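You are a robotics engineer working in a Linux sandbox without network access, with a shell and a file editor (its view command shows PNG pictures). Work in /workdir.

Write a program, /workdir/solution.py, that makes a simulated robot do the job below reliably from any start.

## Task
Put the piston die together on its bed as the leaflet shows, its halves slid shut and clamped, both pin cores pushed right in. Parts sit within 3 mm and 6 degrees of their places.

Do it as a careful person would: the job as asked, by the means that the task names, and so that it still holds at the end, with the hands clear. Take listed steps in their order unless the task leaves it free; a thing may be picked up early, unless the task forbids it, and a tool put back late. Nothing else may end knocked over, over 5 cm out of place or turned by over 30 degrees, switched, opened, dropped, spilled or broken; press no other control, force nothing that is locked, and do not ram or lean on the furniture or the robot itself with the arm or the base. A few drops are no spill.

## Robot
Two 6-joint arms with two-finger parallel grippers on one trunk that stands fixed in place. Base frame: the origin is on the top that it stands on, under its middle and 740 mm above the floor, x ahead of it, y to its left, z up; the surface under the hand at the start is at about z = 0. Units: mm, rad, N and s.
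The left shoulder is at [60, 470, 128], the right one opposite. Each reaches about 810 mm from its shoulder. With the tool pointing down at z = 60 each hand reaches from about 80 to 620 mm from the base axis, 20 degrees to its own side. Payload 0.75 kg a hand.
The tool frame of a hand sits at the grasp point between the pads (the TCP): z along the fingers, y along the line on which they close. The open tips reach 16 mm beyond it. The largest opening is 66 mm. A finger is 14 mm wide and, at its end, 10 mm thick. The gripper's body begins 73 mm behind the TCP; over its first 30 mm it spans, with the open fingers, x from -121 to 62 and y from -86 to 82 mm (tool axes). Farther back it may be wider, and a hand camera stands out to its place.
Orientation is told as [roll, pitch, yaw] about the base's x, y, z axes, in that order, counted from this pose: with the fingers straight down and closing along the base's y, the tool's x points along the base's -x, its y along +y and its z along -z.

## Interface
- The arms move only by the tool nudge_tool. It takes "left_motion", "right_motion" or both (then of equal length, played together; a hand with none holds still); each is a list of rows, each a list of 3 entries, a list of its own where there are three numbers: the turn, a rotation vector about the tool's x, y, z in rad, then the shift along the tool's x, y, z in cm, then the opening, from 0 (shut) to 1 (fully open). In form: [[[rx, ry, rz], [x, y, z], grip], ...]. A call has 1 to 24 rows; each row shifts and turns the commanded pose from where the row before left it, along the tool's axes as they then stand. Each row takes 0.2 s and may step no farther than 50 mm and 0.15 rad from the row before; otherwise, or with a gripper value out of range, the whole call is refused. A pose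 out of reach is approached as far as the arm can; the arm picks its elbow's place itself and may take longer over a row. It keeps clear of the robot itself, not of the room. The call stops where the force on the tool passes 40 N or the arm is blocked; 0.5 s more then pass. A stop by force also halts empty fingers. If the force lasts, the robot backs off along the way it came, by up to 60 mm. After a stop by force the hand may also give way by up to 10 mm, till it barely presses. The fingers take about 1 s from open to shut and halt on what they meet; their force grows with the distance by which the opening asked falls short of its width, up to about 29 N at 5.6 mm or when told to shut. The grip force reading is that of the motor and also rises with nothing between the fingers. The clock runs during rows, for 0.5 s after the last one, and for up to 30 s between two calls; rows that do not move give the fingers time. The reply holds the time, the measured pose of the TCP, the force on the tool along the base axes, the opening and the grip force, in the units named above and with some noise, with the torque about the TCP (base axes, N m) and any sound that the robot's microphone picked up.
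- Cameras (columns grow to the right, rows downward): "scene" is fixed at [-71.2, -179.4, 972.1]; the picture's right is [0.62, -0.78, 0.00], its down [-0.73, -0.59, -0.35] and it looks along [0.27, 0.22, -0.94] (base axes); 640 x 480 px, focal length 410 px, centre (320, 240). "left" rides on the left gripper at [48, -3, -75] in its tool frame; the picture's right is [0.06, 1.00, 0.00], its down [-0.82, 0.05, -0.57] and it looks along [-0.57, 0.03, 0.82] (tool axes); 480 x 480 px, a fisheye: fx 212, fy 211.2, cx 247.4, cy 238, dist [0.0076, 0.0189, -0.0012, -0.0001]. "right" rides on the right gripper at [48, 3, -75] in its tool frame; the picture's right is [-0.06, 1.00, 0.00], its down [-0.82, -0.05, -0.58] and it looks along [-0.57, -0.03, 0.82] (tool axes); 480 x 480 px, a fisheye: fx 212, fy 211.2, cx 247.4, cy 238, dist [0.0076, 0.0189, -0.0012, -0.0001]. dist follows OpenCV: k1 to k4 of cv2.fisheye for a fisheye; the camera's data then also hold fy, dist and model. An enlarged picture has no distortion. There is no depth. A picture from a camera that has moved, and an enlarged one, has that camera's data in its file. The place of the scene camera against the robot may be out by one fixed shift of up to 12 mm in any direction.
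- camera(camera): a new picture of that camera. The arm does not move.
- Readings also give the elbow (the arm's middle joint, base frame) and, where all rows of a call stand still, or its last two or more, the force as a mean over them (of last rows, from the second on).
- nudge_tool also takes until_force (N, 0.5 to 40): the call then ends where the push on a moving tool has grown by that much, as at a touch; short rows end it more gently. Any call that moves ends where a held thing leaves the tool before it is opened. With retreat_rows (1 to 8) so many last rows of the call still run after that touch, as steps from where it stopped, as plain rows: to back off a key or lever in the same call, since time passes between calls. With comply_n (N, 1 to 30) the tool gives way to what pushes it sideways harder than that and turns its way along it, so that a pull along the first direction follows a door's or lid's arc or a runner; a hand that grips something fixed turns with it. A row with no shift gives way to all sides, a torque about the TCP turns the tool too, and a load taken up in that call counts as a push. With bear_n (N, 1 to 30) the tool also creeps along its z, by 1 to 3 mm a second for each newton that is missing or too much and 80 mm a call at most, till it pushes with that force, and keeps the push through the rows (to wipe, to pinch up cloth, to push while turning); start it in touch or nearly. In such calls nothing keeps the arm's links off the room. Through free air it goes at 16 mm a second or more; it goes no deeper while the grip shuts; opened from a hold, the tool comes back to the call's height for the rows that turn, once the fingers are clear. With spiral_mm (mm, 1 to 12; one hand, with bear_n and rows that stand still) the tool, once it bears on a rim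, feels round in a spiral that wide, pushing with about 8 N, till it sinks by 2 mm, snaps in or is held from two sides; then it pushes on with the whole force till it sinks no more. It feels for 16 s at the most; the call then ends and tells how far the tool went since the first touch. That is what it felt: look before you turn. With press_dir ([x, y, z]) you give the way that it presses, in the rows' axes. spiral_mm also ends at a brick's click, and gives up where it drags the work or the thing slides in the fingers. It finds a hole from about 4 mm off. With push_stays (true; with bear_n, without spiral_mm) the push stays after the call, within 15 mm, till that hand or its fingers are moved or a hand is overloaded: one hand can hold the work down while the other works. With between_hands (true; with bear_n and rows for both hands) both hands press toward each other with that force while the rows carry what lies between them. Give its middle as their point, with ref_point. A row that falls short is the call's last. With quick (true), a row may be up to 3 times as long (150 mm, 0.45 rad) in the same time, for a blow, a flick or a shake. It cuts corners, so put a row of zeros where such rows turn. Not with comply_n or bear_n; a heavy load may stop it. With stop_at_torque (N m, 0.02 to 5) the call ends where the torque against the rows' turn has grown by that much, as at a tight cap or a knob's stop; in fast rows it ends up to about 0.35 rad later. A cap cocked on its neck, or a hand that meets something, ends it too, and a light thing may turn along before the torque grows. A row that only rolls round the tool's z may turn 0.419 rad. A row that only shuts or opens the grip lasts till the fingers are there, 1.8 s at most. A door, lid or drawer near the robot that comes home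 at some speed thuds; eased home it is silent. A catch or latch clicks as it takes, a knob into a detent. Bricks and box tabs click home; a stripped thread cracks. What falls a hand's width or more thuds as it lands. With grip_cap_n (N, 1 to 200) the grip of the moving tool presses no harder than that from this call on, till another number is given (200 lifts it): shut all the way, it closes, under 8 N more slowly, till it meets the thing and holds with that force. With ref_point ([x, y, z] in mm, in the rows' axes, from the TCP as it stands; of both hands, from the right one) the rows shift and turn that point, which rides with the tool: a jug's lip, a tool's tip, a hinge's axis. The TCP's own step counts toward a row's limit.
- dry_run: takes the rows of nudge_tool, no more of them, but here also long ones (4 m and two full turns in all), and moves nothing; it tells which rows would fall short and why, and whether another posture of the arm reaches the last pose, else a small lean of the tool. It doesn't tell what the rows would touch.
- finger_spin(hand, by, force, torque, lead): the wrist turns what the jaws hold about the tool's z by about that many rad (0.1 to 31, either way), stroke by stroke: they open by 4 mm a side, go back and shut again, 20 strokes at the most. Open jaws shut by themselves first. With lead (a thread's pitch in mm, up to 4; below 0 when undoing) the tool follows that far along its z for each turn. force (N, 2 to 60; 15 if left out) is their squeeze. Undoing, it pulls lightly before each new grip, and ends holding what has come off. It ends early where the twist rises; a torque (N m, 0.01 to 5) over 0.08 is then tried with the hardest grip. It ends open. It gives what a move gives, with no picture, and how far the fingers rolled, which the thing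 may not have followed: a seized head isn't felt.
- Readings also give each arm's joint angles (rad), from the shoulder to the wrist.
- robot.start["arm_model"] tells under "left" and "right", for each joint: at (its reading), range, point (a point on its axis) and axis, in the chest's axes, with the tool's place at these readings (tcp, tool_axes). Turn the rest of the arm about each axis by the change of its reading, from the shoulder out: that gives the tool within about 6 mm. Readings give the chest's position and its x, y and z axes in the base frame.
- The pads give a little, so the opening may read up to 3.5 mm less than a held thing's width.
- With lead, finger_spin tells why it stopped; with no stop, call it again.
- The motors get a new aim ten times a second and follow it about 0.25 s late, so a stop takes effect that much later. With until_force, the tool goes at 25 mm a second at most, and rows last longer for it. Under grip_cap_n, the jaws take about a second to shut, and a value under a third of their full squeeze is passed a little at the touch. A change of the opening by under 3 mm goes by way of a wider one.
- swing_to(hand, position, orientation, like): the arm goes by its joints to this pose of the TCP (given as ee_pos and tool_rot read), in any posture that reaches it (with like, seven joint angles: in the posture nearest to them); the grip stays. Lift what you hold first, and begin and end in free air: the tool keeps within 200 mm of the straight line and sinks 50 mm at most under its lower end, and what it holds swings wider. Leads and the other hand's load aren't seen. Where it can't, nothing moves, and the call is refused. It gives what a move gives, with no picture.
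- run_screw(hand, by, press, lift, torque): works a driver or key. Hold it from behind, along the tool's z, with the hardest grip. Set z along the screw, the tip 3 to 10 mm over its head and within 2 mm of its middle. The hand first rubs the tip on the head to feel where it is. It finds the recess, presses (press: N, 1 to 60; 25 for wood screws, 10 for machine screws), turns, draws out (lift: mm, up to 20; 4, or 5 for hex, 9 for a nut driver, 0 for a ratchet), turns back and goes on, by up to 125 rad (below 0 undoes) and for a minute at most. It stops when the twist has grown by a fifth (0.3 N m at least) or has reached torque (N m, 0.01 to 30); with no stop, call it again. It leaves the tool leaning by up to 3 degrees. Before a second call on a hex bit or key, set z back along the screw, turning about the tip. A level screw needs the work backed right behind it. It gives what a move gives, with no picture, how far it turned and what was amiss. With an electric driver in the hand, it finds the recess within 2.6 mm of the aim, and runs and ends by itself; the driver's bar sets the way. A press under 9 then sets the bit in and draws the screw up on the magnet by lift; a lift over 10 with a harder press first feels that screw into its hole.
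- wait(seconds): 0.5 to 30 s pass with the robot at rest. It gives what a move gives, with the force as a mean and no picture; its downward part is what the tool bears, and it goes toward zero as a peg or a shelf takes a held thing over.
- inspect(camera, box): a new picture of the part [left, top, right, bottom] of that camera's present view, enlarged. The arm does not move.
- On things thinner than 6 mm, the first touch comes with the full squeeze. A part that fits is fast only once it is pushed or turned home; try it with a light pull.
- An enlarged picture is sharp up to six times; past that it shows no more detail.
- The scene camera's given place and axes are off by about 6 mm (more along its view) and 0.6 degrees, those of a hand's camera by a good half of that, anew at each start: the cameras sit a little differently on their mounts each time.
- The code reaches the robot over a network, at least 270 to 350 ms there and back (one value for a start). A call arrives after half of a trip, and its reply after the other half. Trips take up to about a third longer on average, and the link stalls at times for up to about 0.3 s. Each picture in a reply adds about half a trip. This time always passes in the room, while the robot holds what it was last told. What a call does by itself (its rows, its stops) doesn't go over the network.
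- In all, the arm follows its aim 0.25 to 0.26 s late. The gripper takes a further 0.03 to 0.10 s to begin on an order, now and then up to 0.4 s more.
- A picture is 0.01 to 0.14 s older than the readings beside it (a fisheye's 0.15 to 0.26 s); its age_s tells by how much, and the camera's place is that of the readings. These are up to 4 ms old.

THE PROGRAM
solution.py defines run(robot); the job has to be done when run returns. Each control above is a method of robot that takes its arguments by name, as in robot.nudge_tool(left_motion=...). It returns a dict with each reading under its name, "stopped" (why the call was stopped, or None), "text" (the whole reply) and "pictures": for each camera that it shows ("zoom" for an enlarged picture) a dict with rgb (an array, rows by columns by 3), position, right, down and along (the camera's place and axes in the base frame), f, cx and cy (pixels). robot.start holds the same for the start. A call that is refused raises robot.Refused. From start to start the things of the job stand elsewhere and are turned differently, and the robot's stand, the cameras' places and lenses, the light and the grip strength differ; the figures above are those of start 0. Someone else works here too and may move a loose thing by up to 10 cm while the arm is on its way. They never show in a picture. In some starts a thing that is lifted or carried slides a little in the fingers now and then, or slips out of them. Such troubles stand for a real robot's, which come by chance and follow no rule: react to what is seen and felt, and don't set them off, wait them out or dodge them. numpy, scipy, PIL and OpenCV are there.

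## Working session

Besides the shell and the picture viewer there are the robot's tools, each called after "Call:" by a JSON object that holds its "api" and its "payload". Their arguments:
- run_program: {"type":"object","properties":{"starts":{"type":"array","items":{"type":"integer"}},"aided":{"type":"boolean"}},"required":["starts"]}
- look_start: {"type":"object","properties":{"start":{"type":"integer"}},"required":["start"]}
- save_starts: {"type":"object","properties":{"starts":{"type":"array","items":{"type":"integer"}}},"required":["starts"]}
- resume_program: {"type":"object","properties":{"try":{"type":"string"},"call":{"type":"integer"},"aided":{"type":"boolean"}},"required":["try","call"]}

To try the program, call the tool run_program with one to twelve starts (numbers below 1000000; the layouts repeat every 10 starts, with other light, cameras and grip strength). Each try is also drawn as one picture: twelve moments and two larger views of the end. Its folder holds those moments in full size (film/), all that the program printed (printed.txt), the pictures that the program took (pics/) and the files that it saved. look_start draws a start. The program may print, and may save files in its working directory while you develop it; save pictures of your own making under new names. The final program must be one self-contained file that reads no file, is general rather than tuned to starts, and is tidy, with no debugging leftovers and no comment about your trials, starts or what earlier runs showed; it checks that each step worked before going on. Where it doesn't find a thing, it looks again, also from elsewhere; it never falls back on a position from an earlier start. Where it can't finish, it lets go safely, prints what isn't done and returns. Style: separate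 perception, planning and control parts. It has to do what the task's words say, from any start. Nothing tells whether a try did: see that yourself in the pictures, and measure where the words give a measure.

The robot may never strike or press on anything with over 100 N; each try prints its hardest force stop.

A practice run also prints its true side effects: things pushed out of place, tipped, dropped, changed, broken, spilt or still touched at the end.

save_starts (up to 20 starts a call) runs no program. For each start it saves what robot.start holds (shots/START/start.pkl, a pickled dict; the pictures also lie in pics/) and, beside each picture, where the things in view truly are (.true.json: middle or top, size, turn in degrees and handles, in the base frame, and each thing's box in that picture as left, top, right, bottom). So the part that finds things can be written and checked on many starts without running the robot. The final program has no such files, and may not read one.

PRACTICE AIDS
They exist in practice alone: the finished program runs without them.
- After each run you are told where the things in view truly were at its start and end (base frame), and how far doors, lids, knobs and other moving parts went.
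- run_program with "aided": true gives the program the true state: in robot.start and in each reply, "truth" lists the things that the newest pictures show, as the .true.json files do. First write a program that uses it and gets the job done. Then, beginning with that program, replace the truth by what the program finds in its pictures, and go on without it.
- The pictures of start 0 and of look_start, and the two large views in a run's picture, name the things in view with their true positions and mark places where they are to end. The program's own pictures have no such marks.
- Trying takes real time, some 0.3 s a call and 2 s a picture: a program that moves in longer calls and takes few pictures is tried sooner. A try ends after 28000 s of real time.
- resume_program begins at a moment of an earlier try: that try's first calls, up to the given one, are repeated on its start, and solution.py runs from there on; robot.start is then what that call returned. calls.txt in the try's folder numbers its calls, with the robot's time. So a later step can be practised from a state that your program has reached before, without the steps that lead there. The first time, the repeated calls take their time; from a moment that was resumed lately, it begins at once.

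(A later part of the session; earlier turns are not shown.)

```bash
cd /workdir; cat src/70_job.py; cat src/40_eye.py
```

```text
# =============================================================================================
# The job
# =============================================================================================

# Where a hand goes to look over its side of the table: x, y, z, turn, and the fingers' opening.
OUTLOOKS = [(215, 150, 215, -20, 66), (320, 270, 200, -20, 35), (110, 190, 190, -80, 15)]
SPARE_OUTLOOKS = [(250, 60, 250, 0, 66), (180, 100, 250, -45, 66), (290, 130, 240, -70, 66)]
# Points of the table's left side to look down on when something is missing.
NOOKS = [(60, 80), (40, 280), (200, 330), (350, 300), (340, 90), (200, 180)]
RACKS = {"left": ["core rack", "pin rack"], "right": ["dowel rack", "pin rack"]}
LOOSE = ["left half", "right half", "crown die", "clamp", "clamp", "pouring cup", "foam filter",
         "feeder sleeve", "ring insert"]
ATTEMPTS, SEARCHES = 8, 3


class Job:
    def __init__(self, robot):
        self.bench, self.occupants, self.mishaps = Bench(), {}, (Trouble, robot.Refused)
        self.hands = [Hand(robot, self.bench, side) for side in ("right", "left")]
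        bed, die = self.bed_frame, self.die_frame
        self.seats = [
            Seat("right side core", "side core", bed, placed(0, 0, DISC_TOP, 180), 15, 6, play=1.0),
            Seat("left side core", "side core", bed, placed(0, 0, DISC_TOP), 15, 6, play=1.0),
            Seat("wedge core", "wedge core", bed, placed(0, 0, DISC_TOP), 46, 7, play=1.0),
            Seat("left half", "left half", bed, placed(0, 0, BED_TOP), 8, 2.5, play=1.1, slide=(0, 32, 0)),
            Seat("right half", "right half", bed, placed(0, 0, BED_TOP), 8, 2.5, play=1.1, slide=(0, -32, 0)),
            Seat("far clamp", "clamp", die, placed(50.7, 0, 28), 18, 7, play=1.4),
            Seat("near clamp", "clamp", die, placed(-77.5, 0, 28), 18, 7, play=1.4),
            Seat("left pin core", "pin core", die, Pose([0, 44, 20.3], LYING), 26, 6, way=(0, -1, 0)),
            Seat("right pin core", "pin core", die, Pose([0, -44, 20.3], LYING.T), 26, 6, way=(0, 1, 0)),
            Seat("ring insert", "ring insert", die, placed(0, 0, 38), 10, 8.5, short=6),
            Seat("left dowel", "dowel", die, placed(29, 26, 38), 10, 4.5),
            Seat("right dowel", "dowel", die, placed(29, -26, 38), 10, 4.5),
            Seat("foam filter", "foam filter", die, placed(-50, 0, 39), 9, 5.5),
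            Seat("crown die", "crown die", die, placed(0, 0, 48), 18, 4),
            Seat("pouring cup", "pouring cup", die, placed(-50, 0, 48), 7, 3.5),
            Seat("feeder sleeve", "feeder sleeve", self.crown_frame, placed(0, 0, 10), 14, 7),
        ]

    def named(self, name):
        return [thing for thing in self.bench.things if thing.name == name]

    def bed_frame(self):
        return self.bench.bed.pose

    def die_frame(self):
        left, right = self.named("left half")[0].pose, self.named("right half")[0].pose
        middle = left.toward(right, 0.5)
        return placed(*middle.t[:2], BED_TOP, middle.yaw)

    def crown_frame(self):
        return self.named("crown die")[0].pose

    def use(self, hand):
        for other in self.hands:
            if other is not hand:
                other.park()
        return hand

    def nearest_hands(self, y):
        return sorted(self.hands, key=lambda hand: -hand.sign * y)

    def survey(self):
        """Looks over the table with each hand, and finds the bed, the racks and the loose parts."""
        bench, views = self.bench, []
        for hand in self.hands:
            racks, own = [bench.add(name) for name in RACKS[hand.arm.hand]], []
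            for number, (*place, opening) in enumerate(OUTLOOKS + SPARE_OUTLOOKS):
                if number >= len(OUTLOOKS) and len(own) > 1:
                    break
                self.use(hand).travel(hand.over(*place), opening)
                view = hand.eye.look()
                hand.eye.measure_fingers(hand.eye.last.picture)
                own += [view] if view else []
                for rack in racks:
                    if rack.pose is None:
                        bench.find(rack, own)
            if not own:
                raise Trouble("the bed isn't to be seen")
            views += own
        bench.leaflet = find_leaflet(views, bench.scenery())
        for name in LOOSE:
            bench.find(bench.add(name), views)

    def overlook(self, point, count, height=170):
        """Takes a hand to places above a point, one after another."""
        hand = self.use(self.nearest_hands(point[1] - self.bench.bed.pose.t[1] / 2)[0])
        reachable = (pose for pose in vantages(hand.calibration, hand.obstacles(), point, height, hand.sign)
                     if hand.arm.can_follow(hand.route(hand.arm.pose, pose)))
        for pose in itertools.islice(reachable, count):
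            hand.travel(pose, FULL_GAP)
            yield hand

    def look_closer(self, thing, places):
        """Makes sure, from right above it, of a fallen part and of the way up that it lies."""
        pose, centre, thing.doubted = thing.pose, thing.centre, True
        for hand in self.overlook(centre, 2, max(centre[2] + 70, 120)):
            hand.eye.look()
            if self.bench.find_again(thing, [hand.eye.look(centre) or hand.eye.last], places + [pose]):
                return True
        thing.lift()
        return False

    def seek(self, thing, seat):
        """Looks for a thing round its last place, and then all over the table."""
        if thing.pose is not None:
            thing.lose(thing.centre)
        points = [np.array([x, side * y, 0.0]) for side in (1, -1) for x, y in NOOKS]
        places, hands = [thing.former] if thing.former else [], []
        if thing.lost_at is not None:
            points.sort(key=lambda point: np.linalg.norm(point - thing.lost_at))
            hands = self.overlook(thing.lost_at, 3)
            if np.linalg.norm((thing.lost_at - seat.pose.t)[:2]) < 65:
                places += [seat.pose.shifted(seat.way_out * out) for out in (0, 6, 13, 22, 32)]
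        for hand in itertools.chain(hands, *(self.overlook(point, 1) for point in points)):
            views = [hand.eye.look() or hand.eye.last]
            found = self.bench.find_again(thing, views, places) if thing.loose else self.bench.find(thing, views)
            if found:
                self.hands[0].note("glimpsed", thing.name, thing.pose.t, thing.pose.tilt, thing.pose.yaw)
            if found and (not thing.fallen or self.look_closer(thing, places)):
                self.hands[0].note("found", thing.name, thing.pose.t, thing.pose.tilt, thing.pose.yaw)
                if thing.lost_at is not None and np.linalg.norm(thing.centre - thing.lost_at) > 10:
                    thing.tried = []
                return
        thing.vain_searches += 1

    def part_for(self, seat):
        """The part that is to go into a seat. Such parts, or their rack, are sought if they are missing."""
        for thing in self.bench.missing():
            names = [thing.name] + [name for name, _ in SEATS.get(thing.name, [])]
            if seat.name in names and thing.vain_searches < SEARCHES:
                self.seek(thing, seat)
        things = [thing for thing in self.named(seat.name) if not thing.fitted and thing not in self.bench.missing()]
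        if not things:
            raise Trouble(f"the {seat.name} isn't to be seen")
        return min(things, key=lambda thing: (not thing.fallen, np.linalg.norm(thing.centre - seat.before(100).t)))

    def moves(self, thing, seat):
        """Yields (hand, grasp, goal) to move a part to its seat or to a spot on its way: easy ones first."""
        short = seat.enough - 2.5 if thing.pose.tilt > 45 and not seat.level else seat.short
        places = [seat.before(short), seat.pose.shifted(-short * seat.way), seat.before(seat.entry + 12)]
        planners = {hand: GraspPlanner(hand.calibration, hand.obstacles(thing), thing, places)
                    for hand in self.nearest_hands(thing.centre[1] - seat.pose.t[1] / 2)}
        for limit in (GraspPlanner.EASY, 44):
            for hand, planner in planners.items():
                for grasp in itertools.islice(planner.grasps(thing.pose, limit), 20):
                    yield hand, grasp, seat.spun(grasp.spin)
            for hand, planner in planners.items():
                for grasp, pose in itertools.islice(planner.detours(thing.pose, planners.values(), limit), 12):
                    yield hand, grasp, Seat(None, thing.name, Pose, pose, 2, 3, play=2.0)

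    def choose(self, thing, seat):
        """The first of the moves that the arm can make."""
        for hand, grasp, goal in self.moves(thing, seat):
            start, end = grasp.source @ grasp.pose, goal.before(goal.short) @ grasp.pose
            if self.use(hand).arm.can_follow(hand.route(hand.arm.pose, start) + hand.route(start, end)):
                thing.pose = grasp.source
                thing.tried.append(start)
                return hand, grasp, goal
            grasp.refused = True
        thing.doubted = True
        raise Trouble(f"no grasp reaches the {seat.name}")

    def fit(self, seat):
        for _ in range(4):
            thing = self.part_for(seat)
            if thing.fallen and seat.holds(thing.pose):
                return self.review(thing, seat)
            hand, grasp, goal = self.choose(thing, seat)
            hand.note("grasp", hand.arm.hand, grasp.cost, grasp.width, leaning(thing.pose @ grasp.pose), leaning(goal.pose @ grasp.pose), goal.label or (goal.pose.t[0], goal.pose.t[1], goal.pose.t[2], goal.pose.tilt))
            hand.pick(thing, grasp)
            hand.insert(goal)
            if goal.label:
                return self.confirm(hand, thing, goal)
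            thing.former, thing.tried = goal.pose, []
            thing.lose(goal.pose(thing.kind.mesh.centre), fallen=True)
        raise Trouble(f"the {seat.name} can't be brought into the right grasp")

    def review(self, thing, seat):
        """Takes a hand to a part that is in its seat, and confirms it from there."""
        centre = seat.pose(thing.kind.mesh.centre)
        hand = self.use(self.nearest_hands(centre[1] - self.bench.bed.pose.t[1] / 2)[0])
        if seat.level:
            hand.travel(Pose(seat.pose([0, 0, 12]) + 52 * UP, about_z(-90 * hand.sign) @ POINTING_DOWN), FULL_GAP)
        else:
            next(self.overlook(centre, 1, centre[2] + 70), None)
        hand.eye.look()
        self.confirm(hand, thing, seat)

    def confirm(self, hand, thing, seat):
        """Checks that a part sits in its seat once it is let go of, and presses it in if it stands out."""
        proud, thing.fallen = seat.short, False
        for _ in range(3):
            if proud:
                hand.press(seat, proud + 1)
            pose = hand.eye.measure(thing, seat.guesses(), seat.spread)
            if pose is None:
                thing.lose(seat.pose.t, fallen=True)
                raise Trouble(f"the {thing.name} isn't in its place")
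            thing.put(pose, SEATED, SEATED)
            if seat.slide.any() and abs(pose.t[2] - BED_TOP) < 2.5 and pose.tilt < 3:
                thing.put(placed(*pose.t[:2], BED_TOP, pose.yaw), SLIDING, SLIDING)
            thing.way_out = -seat.way
            pressed, (proud, beside, turned_by) = bool(proud), seat.miss(thing.pose)
            hand.note("done", seat.frame().R.T @ (pose.t - seat.pose.t), turned_by)
            deep = proud < (1.3 if seat.level and not pressed else 2.4)
            if deep and beside < (1.8 if seat.unguided else 2.3) and turned_by < 5:
                thing.fitted, self.occupants[seat.label] = True, thing
                return
            if deep and seat.unguided:
                hand.shift(thing, seat)
                proud = 0
            elif proud < max(0.75 * beside, 1.0):
                break
        raise Trouble(f"the {thing.name} isn't right home")

    def attempt(self, label, step, *arguments):
        """Carries out a step; if it goes wrong, says so and frees the hands. Tells whether it worked."""
        try:
            step(*arguments)
            return True
        except self.mishaps as mishap:
            print(f"{label}: {mishap}")
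        for hand in self.hands:
            with contextlib.suppress(*self.mishaps):
                if hand.arm.held:
                    hand.put_back()
                elif hand.arm.pose.t[2] < 130:
                    hand.rise()
        return False

    def complete(self, seat):
        return any(self.attempt(seat.label, self.fit, seat) for _ in range(ATTEMPTS))

    def settle(self, seat):
        """Looks at a pin core or a clamp once more, as the later work may have shifted it, and puts it right."""
        return any(self.attempt(seat.label, self.review, self.occupants[seat.label], seat) for _ in range(3))

    def carry_out(self):
        """Does the job in the leaflet's order. Gives the seats that are left undone."""
        undone = list(self.seats)
        if self.attempt("looking round", self.survey):
            while undone and self.complete(undone[0]):
                undone.pop(0)
        movable = [seat for seat in self.seats[::-1] if seat.level or seat.unguided]
        undone = undone or [seat for seat in movable if not self.settle(seat)]
        for hand in self.hands:
            self.attempt("parking", hand.park)
        return undone


def run(robot):
    undone = Job(robot).carry_out()
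    print("Not done: " + ", ".join(seat.label for seat in undone) if undone else "The die is put together.")
# =============================================================================================
# Perception: the camera on a hand
# =============================================================================================

# How far a held thing may have moved in the fingers, along and about the tool's axes.
GRIPPED = (0.3, 0.3, 0.5, 0.7, 1.2, 0.7)
CLOSED_ON = (1.5, 1.5, 0.4, 2.0, 2.0, 4.0)
SLIPPED = (1.5, 0.6, 4.0, 2.0, 8.0, 2.0)


class Bench:
    """What is known of the things on the table."""

    def __init__(self):
        self.bed, self.leaflet = Thing("bed"), None
        self.things = [self.bed]

    def add(self, name):
        self.things.append(Thing(name))
        return self.things[-1]

    def known(self, *but):
        return [thing for thing in self.things if thing.pose is not None and thing not in but]

    def missing(self):
        return [thing for thing in self.things if thing.pose is None or thing.doubted]

    def scenery(self, *but):
        card = [Body(KINDS["leaflet"].mesh, Placement(self.leaflet), False)] if self.leaflet else []
        return card + [thing.body(False) for thing in self.known(*but) if not thing.doubted]

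    def _likeliest(self, thing, views, poses, spread, lying=False):
        """The merit and the fitted pose of the best of some guesses; no merit, if none holds.
        A thing that is `lying` about must be on top of the others."""
        others, mesh, best = self.scenery(thing), thing.kind.whole, (0.0, None)
        for pose in poses:
            body = Body(mesh, Placement(pose, spread))
            edges, colour = judge(views, mesh, body.placement, others)
            if edges > 0.62 and colour > 0.45 and edges + colour > best[0] and not (lying and (
                    buried(body.pose(thing.kind.points[::4]), others) or views[0].sees_through(body, others))):
                best = (edges + colour, body.pose)
            if best[0] > 1.5:
                break
        return best

    def find(self, thing, views):
        """Seeks a thing that stands on the table. A rack brings its parts with it."""
        kind = thing.kind
        merit, pose = self._likeliest(
            thing, views, candidates(views, kind, turns_of(kind), self.scenery(thing)), GUESSED)
        if merit:
            thing.put(pose, FOUND, STANDING if thing.loose else FIXED)
            for name, seat in SEATS.get(thing.name, []):
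                self.add(name).put(thing.pose @ seat, (2.0, 2.0, 0.4, 0.7, 0.7, 2.0), SEATED)
        return merit > 0

    def find_again(self, thing, views, places):
        """Seeks a part at some likely places, and any way up on the table, the bed and the die."""
        kind, known = thing.kind, self.scenery(thing)
        floors = [0.0] + [BED_TOP, BED_TOP + HALF_HEIGHT] * thing.fallen
        found = [(*self._likeliest(thing, views, places, (2.0, 2.0, 1.0, 2.0, 2.0, 3.0)), FOUND, SEATED)]
        guesses = [candidates(views, kind, turns_of(kind, rest), known, floor, 3)
                   for floor in floors for rest in kind.rests]
        found += [(*self._likeliest(thing, views, poses, GUESSED, True), FOUND, STANDING) for poses in guesses]
        if thing.fallen and max(one[0] for one in found) < 1.4:
            found += [(*self._likeliest(thing, views, poses, FREE, True), FREE, SEATED) for poses in guesses]
        merit, *estimate = max(found, key=lambda one: one[0])
        if merit > 1.25:
            thing.put(*estimate)
        return merit > 1.25


def gripper_bodies(placement, tool, gap, matched=False):
    """The gripper's bodies, where the tool has this pose within the placement."""
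    sides = [tool @ side @ Pose([0, gap / 2, 0]) for side in (Pose(), MIRROR)]
    return ([Body(FINGER, placement, matched, side) for side in sides]
            + [Body(KNUCKLE, placement, False, side) for side in sides]
            + [Body(PALM, placement, False, tool)])


class Eye:
    """Keeps an arm's calibration, the things' places and the held thing's pose up to date."""

    def __init__(self, robot, bench, arm):
        self.robot, self.bench, self.arm, self.calibration = robot, bench, arm, arm.calibration
        self.lens, self.last = Picture(robot.start["pictures"][arm.hand]), None
        self.finger_pictures = []
        self.measure_fingers(self.lens)

    def snap(self, focus=None, size=170):
        """A new view: the whole picture, or the part round a point enlarged."""
        arm = self.arm
        if focus is None:
            data = self.robot.camera(camera=arm.hand)["pictures"][arm.hand]
        else:
            pixel = self.lens.project(self.calibration.camera(arm.angles).pose.inverse(focus))
            corner = np.clip(pixel - size / 2, 60, 420 - size).astype(int)
            box = np.r_[corner, corner + size].tolist()
            data = self.robot.inspect(camera=arm.hand, box=box)["pictures"]["zoom"]
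        picture = Picture(data, self.lens.table, focus is None)
        if focus is None:
            self.lens = picture
        camera, tool = self.calibration.camera(arm.angles), self.calibration.camera_in_tool.inverse
        riders = gripper_bodies(camera, tool, arm.gap)
        if arm.held:
            riders.append(Body(arm.held.kind.mesh, camera, False, tool @ arm.hold))
        self.last = View(picture, camera, riders)
        return self.last

    def locate(self, view, widen=1.0):
        """Fits the camera and the known things to a view. Tells whether that worked."""
        things = self.bench.known()
        bodies = [thing.body(not thing.doubted) for thing in things]
        spread = np.sqrt(np.diag(np.linalg.inv(view.camera.information)))
        reach = widen * 3 * view.picture.focal[0] * (spread[:3].max() / 200 + spread[3:].max())
        aim_camera(view, bodies, int(np.clip(reach, 8, 60)))
        points, = fit([view.with_bodies(bodies)], (8 * widen, 4, 3), 5.0)
        hit, sought = points.support()
        if hit < 30 or hit < 0.5 * sought:
            view.camera.pose = view.camera.prior
            return False
        self.calibration.learn(self.arm.angles, view.camera)
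        for thing, body in zip(things, bodies):
            hit, sought = points.support(body)
            thing.sighted = sought >= 12 and hit >= 0.55 * sought
            if thing.sighted and thing.drift is not None:
                thing.pose, thing.covariance = body.pose, body.placement.covariance
            elif thing.loose and not thing.fitted and sought >= 25 and hit < 0.35 * sought:
                thing.doubted = True
        return True

    def locate_by_bed(self, view):
        """Finds the bed in a view whose camera may be far from where it is thought to be."""
        bed, forecast = self.bench.bed, view.camera.pose
        for apparent in candidates([view], bed.kind, turns_of(bed.kind, span=48), [], count=3):
            placement = Placement(bed.pose or apparent, None if bed.pose else (40, 40, 0.01, 0.01, 0.01, 20))
            view.camera.pose = placement.pose @ apparent.inverse @ forecast
            body = Body(bed.kind.mesh, placement)
            aim_camera(view, [body], 20)
            hit, sought = fit([view.with_bodies([body])], (16, 12, 8, 5, 3), 4.0)[0].support()
            if hit > 60 and hit > 0.65 * sought:
                bed.pose = body.pose
                view.camera.information = self.calibration.loosen_base(self.arm.angles)
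                view.camera.prior = forecast
                fit([view.with_bodies([bed.body()])], (4, 3), 4.0)
                self.calibration.learn(self.arm.angles, view.camera)
                return True
        view.camera.pose = forecast
        return False

    def look(self, focus=None):
        """Takes a picture and learns from it. Gives the view, or None if it couldn't be placed."""
        view = self.snap(focus)
        located = self.calibration.anchored and (self.locate(view) or self.locate(view, 2.5))
        if not located and focus is None:
            located = self.locate_by_bed(view)
        return view if located else None

    def measure(self, thing, poses, spread):
        """Looks closely at a thing just let go of, and fits it from the first of the poses, or from
        another that suits the picture much better. Gives the pose, or None if it isn't there."""
        thing.put(poses[0], SEATED, SEATED)
        thing.doubted = True
        view, mesh = self.look(thing.centre) or self.last, thing.kind.mesh
        best = (0.3, None)
        for pose in poses:
            placement = Placement(pose, spread + (1.0, 1.0, 1.0))
            edges, colour = judge([view], mesh, placement, self.bench.scenery(), (6, 3))
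            if edges - 0.12 * (pose is not poses[0]) > best[0] and colour > 0.2:
                best = (edges, placement.pose)
            if best[0] > 0.68:
                break
        return best[1]

    def measure_fingers(self, picture):
        """Learns where the empty fingers lie before the camera: first from their bare outline."""
        self.finger_pictures.append((picture, self.arm.gap))
        mount, camera, fits = self.calibration.mount, Placement(Pose()), []
        for first, reaches in ((Pose(), (24, 16, 10, 5)), (self.calibration.fingers, (4,))):
            placement = Placement(Pose(), (4.0, 4.0, 4.0, 0.4, 0.4, 0.4))
            placement.pose = mount.inverse @ first @ mount
            views = [(picture, camera, gripper_bodies(placement, mount.inverse, gap, True))
                     for picture, gap in self.finger_pictures]
            fit([(picture.without_dark(), *rest) for picture, *rest in views], reaches, 4.0)
            fits.append((sum(points.support()[0] for points in fit(views, (3, 2), 4.0)), placement))
        self.calibration.fingers = mount @ max(fits, key=lambda one: one[0])[1].pose @ mount.inverse

    def _fit_held(self, view, spread, reaches, first=Pose()):
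        """Fits the held part to a view. Gives its edges found and sought, and its pose in the tool."""
        arm, camera = self.arm, Placement(view.camera.pose)
        tool = camera.pose @ self.calibration.camera_in_tool.inverse
        placement = Placement(tool @ Pose(PAD), spread, tool.R)
        placement.pose = placement.pose @ first
        body = Body(arm.held.kind.mesh, placement, True, Pose(-PAD) @ arm.gripped)
        others = self.bench.scenery() + gripper_bodies(Placement(tool), Pose(), arm.gap)
        points, = fit([(view.picture, camera, [body] + others)], reaches, 4.0)
        return (*points.support(within=1.6), tool.inverse @ body.pose)

    def see_gripped(self, view):
        """Finds how the fingers have moved the part in closing on it."""
        self.see_held(view, CLOSED_ON)
        self.arm.gripped, self.arm.slid = self.arm.hold, False

    def see_held(self, view, spread=GRIPPED):
        """Finds how the held part lies in the fingers, and whether it has slid there."""
        arm = self.arm
        hit, sought, hold = self._fit_held(view, spread, (8, 5, 3))
        firsts = [Pose()] if hit > 0.6 * sought else [placed(yaw=-4), placed(yaw=4)] + [
            Pose([0, 0, z], about_y(lean)) for z in (0, 4) for lean in (0, -12, 12)]
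        slipped = max((self._fit_held(view, SLIPPED, (16, 10, 6, 3), first) for first in firsts),
                      key=lambda one: one[0] / (one[1] + 20))
        if slipped[0] / (slipped[1] + 20) > max(hit / (sought + 20) + 0.08, 0.42):
            hit, sought, hold = slipped
            arm.gripped, arm.slid = hold, True
        if hit > max(15, 0.4 * sought):
            arm.hold = hold
        else:
            arm.slid = True
```

```bash
cd /workdir; cat src/45_plan.py
```

```text
# =============================================================================================
# Planning: grasps and routes
# =============================================================================================

ALL_ROUND = range(0, 360, 15)
ALONG_X, ALONG_Y = (90, 270), (0, 180)
LEANS, ANY_LEAN = (0, 10, -10, 20, -20, 32, -32, 41, -41, 49, -49), range(0, 360, 10)


def grips(point, width, spins, leans, axes=np.eye(3)):
    """(pose of the tool, width) for fingertips that close on a point of a part, at some turns
    about its z and some leans about the line of closing."""
    turns = [axes @ about_z(spin) @ POINTING_DOWN @ about_y(lean) for spin in spins for lean in leans]
    return [(Pose(point - R @ PAD, R), width) for R in turns]


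def slanting_grips(point, width, leans):
    """Grips across a part's x with the fingers pointing toward its y, or away for leans below 0."""
    return grips(point, width, [90], [-lean for lean in leans]) + grips(point, width, [270], leans)


def end_grips(name):
    mesh = KINDS[name].mesh
    return grips(mesh.centre, mesh.high[2] - mesh.low[2], ALONG_Y, ANY_LEAN, about_x(90))


def half_grips(side):
    return (grips((-6, side * 30.5, 42), 11.5, [0], LEANS[:5])
            + grips((-1, side * 30.5, 42), 11.5, [180], LEANS[:5]))


# The grips with which a part can be fitted.
GRIPS = {
    "side core": grips((0, 11.8, 21), 10.9, ALONG_Y, LEANS[:7]) + slanting_grips((0, 10.5, 18), 35.0, (41, 49)),
    "wedge core": grips((0, 0, 15), 38.2, ALONG_X, LEANS),
    "left half": half_grips(1),
    "right half": half_grips(-1),
    "clamp": grips((0, 0, 26.5), 15.8, ALONG_X, LEANS) + grips((0, 0, 24), 30.0, ALONG_Y, LEANS),
    "pin core": grips((0, 0, 12), 21.2, ALONG_Y, [90 + lean for lean in LEANS]),
    "dowel": grips((0, 0, 20.5), 9.9, ALL_ROUND, LEANS),
    "ring insert": grips((0, 0, 7), 51.8, ALL_ROUND, LEANS[:5]),
    "foam filter": grips((0, 0, 13.5), 24.0, ALL_ROUND, LEANS),
    "crown die": grips((0, 0, 16), 37.7, ALL_ROUND, LEANS[:7]),
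    "pouring cup": grips((0, 0, 35), 41.5, ALL_ROUND, LEANS),
    "feeder sleeve": grips((0, 0, 23), 26.1, ALL_ROUND, LEANS),
}

# More grips, with which a part that has fallen can be moved into the open or turned over.
SPARE_GRIPS = {
    "side core": end_grips("side core"),
    "wedge core": end_grips("wedge core") + grips((0, 0, 15), 38.2, ALONG_X, ANY_LEAN),
    "clamp": grips((0, 0, 26.5), 15.8, ALONG_X, ANY_LEAN) + grips((0, 0, 24), 30.0, ALONG_Y, ANY_LEAN),
    "pin core": end_grips("pin core") + grips((0, 0, 12), 21.2, ALONG_Y, ANY_LEAN),
    "dowel": end_grips("dowel") + grips((0, 0, 15), 9.9, ALONG_Y, ANY_LEAN),
    "foam filter": grips((0, 0, 8.5), 24.0, ALONG_Y, ANY_LEAN),
    "pouring cup": grips((0, 0, 35), 41.5, ALL_ROUND[::3], ANY_LEAN),
    "feeder sleeve": grips((0, 0, 18), 26.1, ALONG_Y, ANY_LEAN),
}

# How far apart the fingertips stand to press on the rim of a hollow part.
RIMS = {"ring insert": 46, "crown die": 31, "pouring cup": 38, "feeder sleeve": 20}

# The squeeze for parts that may not bear the full one (N).
GENTLY = {"foam filter": 20}

HULLS = [Mesh(finger_faces(-6.0, FINGERTIPS[2])), KNUCKLE]
# The fingers' rail, the bracket and the camera on either side of it, and the wrist.
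BODY_HULLS = [Mesh(prism(rectangle(*sides), back, front, BLACK)) for *sides, back, front in (
    (-38, 32, -86, 86, -103, -71), (-121, -38, -28, 28, -142, -93), (32, 63, -15, 15, -96, -68),
    (-50, 50, -50, 50, -260, -103))]


def robot_points():
    """Points on the trunk's pole and on the arms' bases, in the base frame."""
    pole = [at_height(circle(radius, -0.17 * max(z - 40, 0)), z)
            for z in range(0, 420, 8) for radius in [52 if z < 40 else 36 if z < 100 else 22]]
    bases = [at_height(circle(radius, 60, y, 72), z) for y in (-470, 470)
             for z in range(0, 200, 8) for radius in ((105, 95, 85, 75) if z < 24 else (62,))]
    return np.concatenate(pole + bases)


ROBOT_POINTS = robot_points()


class Obstacles:
    """Points on all that the gripper must keep clear of."""

    def __init__(self, bench, base, *but):
        self.low = np.vstack([np.zeros(3)] + [thing.pose(thing.kind.points) for thing in bench.known(*but)])
        self.card = bench.leaflet(KINDS["leaflet"].points) if bench.leaflet else np.zeros((0, 3))
        self.robot, self.nearby, self.bed = base(ROBOT_POINTS), {}, bench.bed.pose
        self.clamps = np.vstack([np.zeros(3)] + [thing.pose(thing.kind.points[::3]) for thing in bench.known(*but)
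                                                 if thing.fitted and thing.name == "clamp"])

    def _near(self, tool):
        """The things' points round the fingers, and a thinner cloud of those under the gripper's body."""
        key = tuple(np.round(tool.t[:2] / 20))
        if key not in self.nearby:
            away = np.linalg.norm(self.low[:, :2] - 20 * np.array(key), axis=1)
            self.nearby[key] = np.r_[self.low[away < 65], self.low[(away >= 65) & (away < 240)][::7]]
        return self.nearby[key]

    @staticmethod
    def _distance(points, tool, opening, least):
        local = tool.inverse(points)
        beside = np.c_[local[:, 0], np.abs(local[:, 1]) - opening / 2, local[:, 2]]
        for hulls, cloud in ((HULLS, beside), (BODY_HULLS, local)):
            for hull in hulls:
                near = cloud[((cloud > hull.low - abs(least)) & (cloud < hull.high + abs(least))).all(1)]
                if len(near):
                    least = min(least, (near @ hull.normals.T - hull.offsets).max(1).min())
        return least

    def room(self, tool, opening):
        """How far the gripper is from the things and the table, and, less a margin, from the rest."""
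        lowest = min(tool(hull.points + [0, side * opening / 2, 0])[:, 2].min()
                     for hull in HULLS[:1] + BODY_HULLS for side in (-1, 1))
        return min(self._distance(self._near(tool), tool, opening, 10), 3 * lowest, self.headroom(tool, opening))

    def crowding(self, tool, opening):
        """By how much the gripper fails to give the fitted clamps a wide berth; a touch would shift them."""
        return 12 - self._distance(self.clamps, tool, opening, 12)

    def headroom(self, tool, opening):
        """Room from the tall things; the robot has the last word on how near it may come to itself."""
        card, robot = (self._distance(points[np.abs(points[:, :2] - tool.t[:2]).max(1) < 260], tool, opening, 30)
                       for points in (self.card, self.robot))
        return (min(card, max(robot, robot / 10)) - 4) / 2

    def height_near(self, *places):
        """The height of the tallest thing near the line through the places."""
        tops = [HALF_HEIGHT]
        for start, end in zip(places, places[1:]):
            along = np.clip((self.low[:, :2] - start[:2]) @ unit(end[:2] - start[:2]),
                            0, np.linalg.norm(end[:2] - start[:2]))
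            off = self.low[:, :2] - start[:2] - along[:, None] * unit(end[:2] - start[:2])
            tops.append(self.low[np.linalg.norm(off, axis=1) < 100, 2].max(initial=0))
        return max(tops)

    def leave_free(self, points):
        """Whether a thing with these points can be put down from above."""
        low, high = points.min(0), points.max(0)
        near = self.low[((self.low > low + [-8, -8, 2]) & (self.low < high + [8, 8, 100])).all(1)]
        return not len(near) or cdist(near[:, :2], points[:, :2]).min() > 8

    def free_spots(self, radius):
        """Spots on the bed and on the table to put a thing down on, the roomiest and nearest first."""
        points, ranked, chosen = np.r_[self.low, self.card, self.robot][::3], [], []
        for spot in [self.bed([-13, y, BED_TOP]) for y in (-62, 62)] + [
                np.array([x, y, 0.0]) for x in range(60, 400, 25) for y in range(-400, 401, 25)]:
            room = np.linalg.norm((points[points[:, 2] > spot[2] + 2] - spot)[:, :2], axis=1).min()
            if room > radius + 8:
                ranked.append((min(room, 80) + 3 * spot[2] - np.linalg.norm(spot - self.bed.t) / 8, spot))
        for _, spot in sorted(ranked, key=lambda one: -one[0]):
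            if all(np.linalg.norm(spot - other) > 45 for other in chosen):
                chosen.append(spot)
        return chosen


def line(start, end, step=35.0):
    """Poses along a straight move, one for each row."""
    change = end.minus(start)
    count = math.ceil(max(np.linalg.norm(change[:3]) / step, np.linalg.norm(change[3:]) / 0.12,
                          1e-6))
    return [start.toward(end, k / count) for k in range(1, count + 1)]


def posture_for(calibration, pose):
    """The joint angles for a pose with the elbow up and the forearm unrolled."""
    linkage = calibration.linkage
    reach = (pose.t - 200 * pose.R[:, 2] - linkage.points[1])[:2]
    home = (linkage.points[4] - linkage.points[1])[:2]
    waist = linkage.home[0] + linkage.axes[0, 2] * math.radians(wrap(math.degrees(
        math.atan2(reach[1], reach[0]) - math.atan2(home[1], home[0]))))
    guess = np.array([waist, 0.0, 1.6, 0.0, 1.5, 0.0])
    tool, jacobian = linkage.forward(guess)
    twist = tool.R.T @ pose.R
    guess[5] = math.radians(Pose(R=twist).yaw) * np.sign(jacobian[3:, 5] @ tool.R[:, 2])
    angles = calibration.angles_for(pose, guess)
    angles[5] = wrap(angles[5], 2 * math.pi)
    return angles


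def strain(calibration, pose):
    """How near a pose takes the arm to the ends of its joints: 0 if far, infinite if beyond."""
    angles = posture_for(calibration, pose)
    margins = np.min([angles - calibration.linkage.range[:, 0], calibration.linkage.range[:, 1] - angles], 0)
    margins[2] = min(margins[2], 0.6 * angles[2] - 0.1)
    missed = np.linalg.norm(calibration.tool(angles).t - pose.t) > 1
    return math.inf if missed or margins.min() < 0.08 else 12 * np.maximum(0.35 - margins, 0).sum()


def sweep(calibration, start, end):
    """Poses along the straight line from start to end, turning each joint the way that it can."""
    first, last = posture_for(calibration, start), posture_for(calibration, end)
    change = end.minus(start)
    count = 1 + math.ceil(max(np.linalg.norm(change[:3]) / 38, np.linalg.norm(change[3:]) / 0.125,
                              abs(last[5] - first[5]) / 0.14))
    shares = np.r_[(np.arange(count) + 0.5) / count, 1]
    turns = [calibration.tool(first + share * (last - first)).R for share in shares[:-1]] + [end.R]
    return [Pose(start.t + share * change[:3], R) for share, R in zip(shares, turns)]


def routes(calibration, obstacles, start, end, hanging):
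    """Ways from start to end: up, over the things and round the tall obstacles, and down.
    Those with room to spare come first."""
    middle = np.array([220.0, np.clip((start.t[1] + end.t[1]) / 2, -220, 220), 0.0])
    out = np.array([220.0, np.clip(start.t[1], -260, 260), 0.0])
    back = np.array([220.0, np.clip(end.t[1], -260, 260), 0.0])
    cramped = []
    for stops in ([], [Pose(middle, start.R)], [Pose(middle, end.R)], [Pose(out, start.R), Pose(back, end.R)],
                  [Pose(middle, start.R), Pose(middle, end.R)]):
        corners = [start] + stops + [end]
        height = obstacles.height_near(*(corner.t for corner in corners)) + hanging + 25
        corners = [corner.shifted(UP * max(0.0, height - corner.t[2])) for corner in corners]
        over = [pose for here, there in zip(corners, corners[1:]) for pose in sweep(calibration, here, there)]
        room = min(obstacles.headroom(pose, FULL_GAP) for pose in over)
        poses = line(start, corners[0], 25) + over + line(corners[-1], end, 20)
        if room > min(8, *(obstacles.headroom(corners[k], FULL_GAP) - 1 for k in (0, -1))):
            yield poses
        else:
            cramped.append((room, poses))
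    yield from (poses for _, poses in sorted(cramped, key=lambda one: -one[0]))


def vantages(calibration, obstacles, point, height, side):
    """Poses of the tool from which its camera looks down on a point of the table."""
    for share in (0.0, 0.4):
        x, y = point[:2] + share * ([220, 150 * side] - point[:2])
        poses = [Pose([x, y, height], about_z(side * yaw) @ POINTING_DOWN) for yaw in (-20, -80, 40, -140)]
        yield from [pose for pose in poses
                    if strain(calibration, pose) < 3 and obstacles.headroom(pose, FULL_GAP) > 4][:2]


class Grasp:
    """A way to move a part: the pose that it is taken to have, the tool's pose on it, the openings in
    which the fingers come and go, and the turn about its z that the part is to end with."""

    def __init__(self, source, pose, width):
        self.source, self.pose, self.width, self.release = source, pose, width, min(width + 7, FULL_GAP)
        self.cost = self.opening = self.spin = None
        self.refused = False


def readings_of(kind, pose):
    """The poses that a thing may be taken to have. A round one that lies is rolled so that its y
    is level, and may be taken by either end if they are alike."""
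    if kind.repeats or not 45 < pose.tilt < 135:
        return [pose]
    across = unit(np.cross(UP, pose.R[:, 2]))
    pose = Pose(pose.t, np.c_[np.cross(across, pose.R[:, 2]), across, pose.R[:, 2]])
    return [pose] + [pose @ Pose(2 * kind.mesh.centre, ON_ITS_HEAD)] * (kind.name in REVERSIBLE)


def leaning(tool):
    return 180 - tool.tilt


class GraspPlanner:
    """Finds ways for one hand to take a thing through some places at its seat. A way costs more
    for each lean, strained joint and narrow gap, and more than EASY if the gripper would touch."""

    STEEPEST, EASY = 52, 30

    def __init__(self, calibration, obstacles, thing, places):
        self.calibration, self.obstacles, self.thing, self.places = calibration, obstacles, thing, places
        self.costs = {}

    def spots(self):
        return self.obstacles.free_spots(min(self.thing.kind.mesh.radius, 40))

    def _cost(self, tool, opening, rises=(0, 10, 25)):
        if leaning(tool) > self.STEEPEST:
            return math.inf
        key = (*np.round(tool.t, 1), *np.round(tool.R, 2).flat, opening)
        if key not in self.costs:
            cost = leaning(tool) / 8 + max(strain(self.calibration, tool.shifted(UP * rise)) for rise in (0, 65))
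            if math.isfinite(cost):
                room = min(self.obstacles.room(tool.shifted(UP * rise), opening) for rise in rises)
                cost += 16 / (min(room, 10) + 1) if room > 0.3 else self.EASY - 8 * room
                cost += self.obstacles.crowding(tool, opening)
            self.costs[key] = cost
        return self.costs[key]

    def _holds(self, pose, spare=False):
        """The grasps from above on the thing at this pose, with the fingertips kept off its floor."""
        kind, grasps = self.thing.kind, []
        floor = pose(kind.mesh.points)[:, 2].min()
        known = GRIPS[kind.name] + SPARE_GRIPS.get(kind.name, []) * spare
        for source, (grip, width) in itertools.product(readings_of(kind, pose), known):
            tool = source @ grip
            if leaning(tool) < self.STEEPEST and abs(tool.R[2, 1]) < (0.6 if kind.repeats else 0.2):
                lack = np.clip(floor + 1.8 - tool(HULLS[0].points)[:, 2].min(), 0, 4)
                grasps.append(Grasp(source, source.inverse @ tool.shifted(UP * lack), width))
        return grasps

    def _rated(self, grasp, limit, seated=True):
        """The grasp, with its cost at the seat and then that of taking hold."""
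        tool, repeats, grasp.cost = grasp.source @ grasp.pose, self.thing.kind.repeats, 0.0
        if seated:
            grasp.cost, grasp.spin = min(
                (max(self._cost(place @ placed(yaw=spin) @ grasp.pose, grasp.release) for place in self.places), spin)
                for spin in (range(0, 360, 360 // repeats) if repeats else ALL_ROUND))
        if grasp.cost < limit:
            cost, grasp.opening = min((self._cost(tool, opening, (0, 8, 20, 40)) + extra, opening) for opening, extra
                                      in ((min(grasp.width + 14, FULL_GAP), 0), (grasp.release, 2)))
            grasp.cost += cost + 10 * sum(np.linalg.norm(tool.minus(tried) / np.repeat([40, 0.4], 3)) < 1
                                          for tried in self.thing.tried)
        return grasp

    def grasps(self, pose, limit):
        """Yields the grasps from a pose to the seat, the best first; those that lean more are rated
        only if need be."""
        ranks, rated = {}, []
        for grasp in self._holds(pose):
            ranks.setdefault(round(leaning(grasp.source @ grasp.pose) / 10), []).append(grasp)
        for rank in sorted(ranks):
            rated = sorted(rated + [self._rated(grasp, limit) for grasp in ranks[rank]], key=lambda one: one.cost)
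            while rated and rated[0].cost < min(12 + 3 * rank, limit):
                yield rated.pop(0)
        yield from (grasp for grasp in rated if grasp.cost < limit)

    def _lay_downs(self, source, limit):
        """Yields (grasp, pose, the pose that it then rests in) to lay the thing down in the open."""
        kind = self.thing.kind
        grasps = [self._rated(grasp, limit, False) for grasp in self._holds(source, True)]
        grasps = sorted((grasp for grasp in grasps if grasp.cost < limit), key=lambda one: one.cost)
        spots = [spot for spot in self.spots if np.linalg.norm(spot - source(kind.mesh.centre)) > 45]
        for spot, way_up in itertools.product(spots[:10], [(R, R) for R in kind.rests] + ROLLS.get(kind.name, [])):
            usable = [grasp for grasp in grasps if leaning(Pose(R=way_up[0]) @ grasp.pose) < self.STEEPEST]
            for yaw in range(0, 360 * bool(usable), 30):
                pose, at_rest = (kind.resting(about_z(yaw) @ R, spot) for R in way_up)
                if self.obstacles.leave_free(pose(kind.points[::5])):
                    fitting = (grasp for grasp in [grasp for grasp in usable if not grasp.refused][:5]
                               if self._cost(pose @ grasp.pose, grasp.release) < 16)
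                    yield from ((grasp, pose, at_rest) for grasp in itertools.islice(fitting, 1))

    def detours(self, source, planners, limit):
        """Yields (grasp, pose) to lay the thing down where one of the planners can take it on to its seat.
        Beyond the easy ways, a pose that needs further detours will do too, the more upright the better."""
        longer = []
        for grasp, pose, at_rest in self._lay_downs(source, limit):
            if any(any(planner.grasps(at_rest, self.EASY - 4)) for planner in planners):
                yield grasp, pose
            elif limit > self.EASY:
                longer.append((grasp, pose, at_rest))
        longer.sort(key=lambda way: way[0].cost + way[2].tilt / 5)
        proven = (way for way in longer[:40]
                  if any(any(planner.detours(way[2], planners, self.EASY)) for planner in planners))
        yield from (way[:2] for way in itertools.chain(proven, longer) if not way[0].refused)
```

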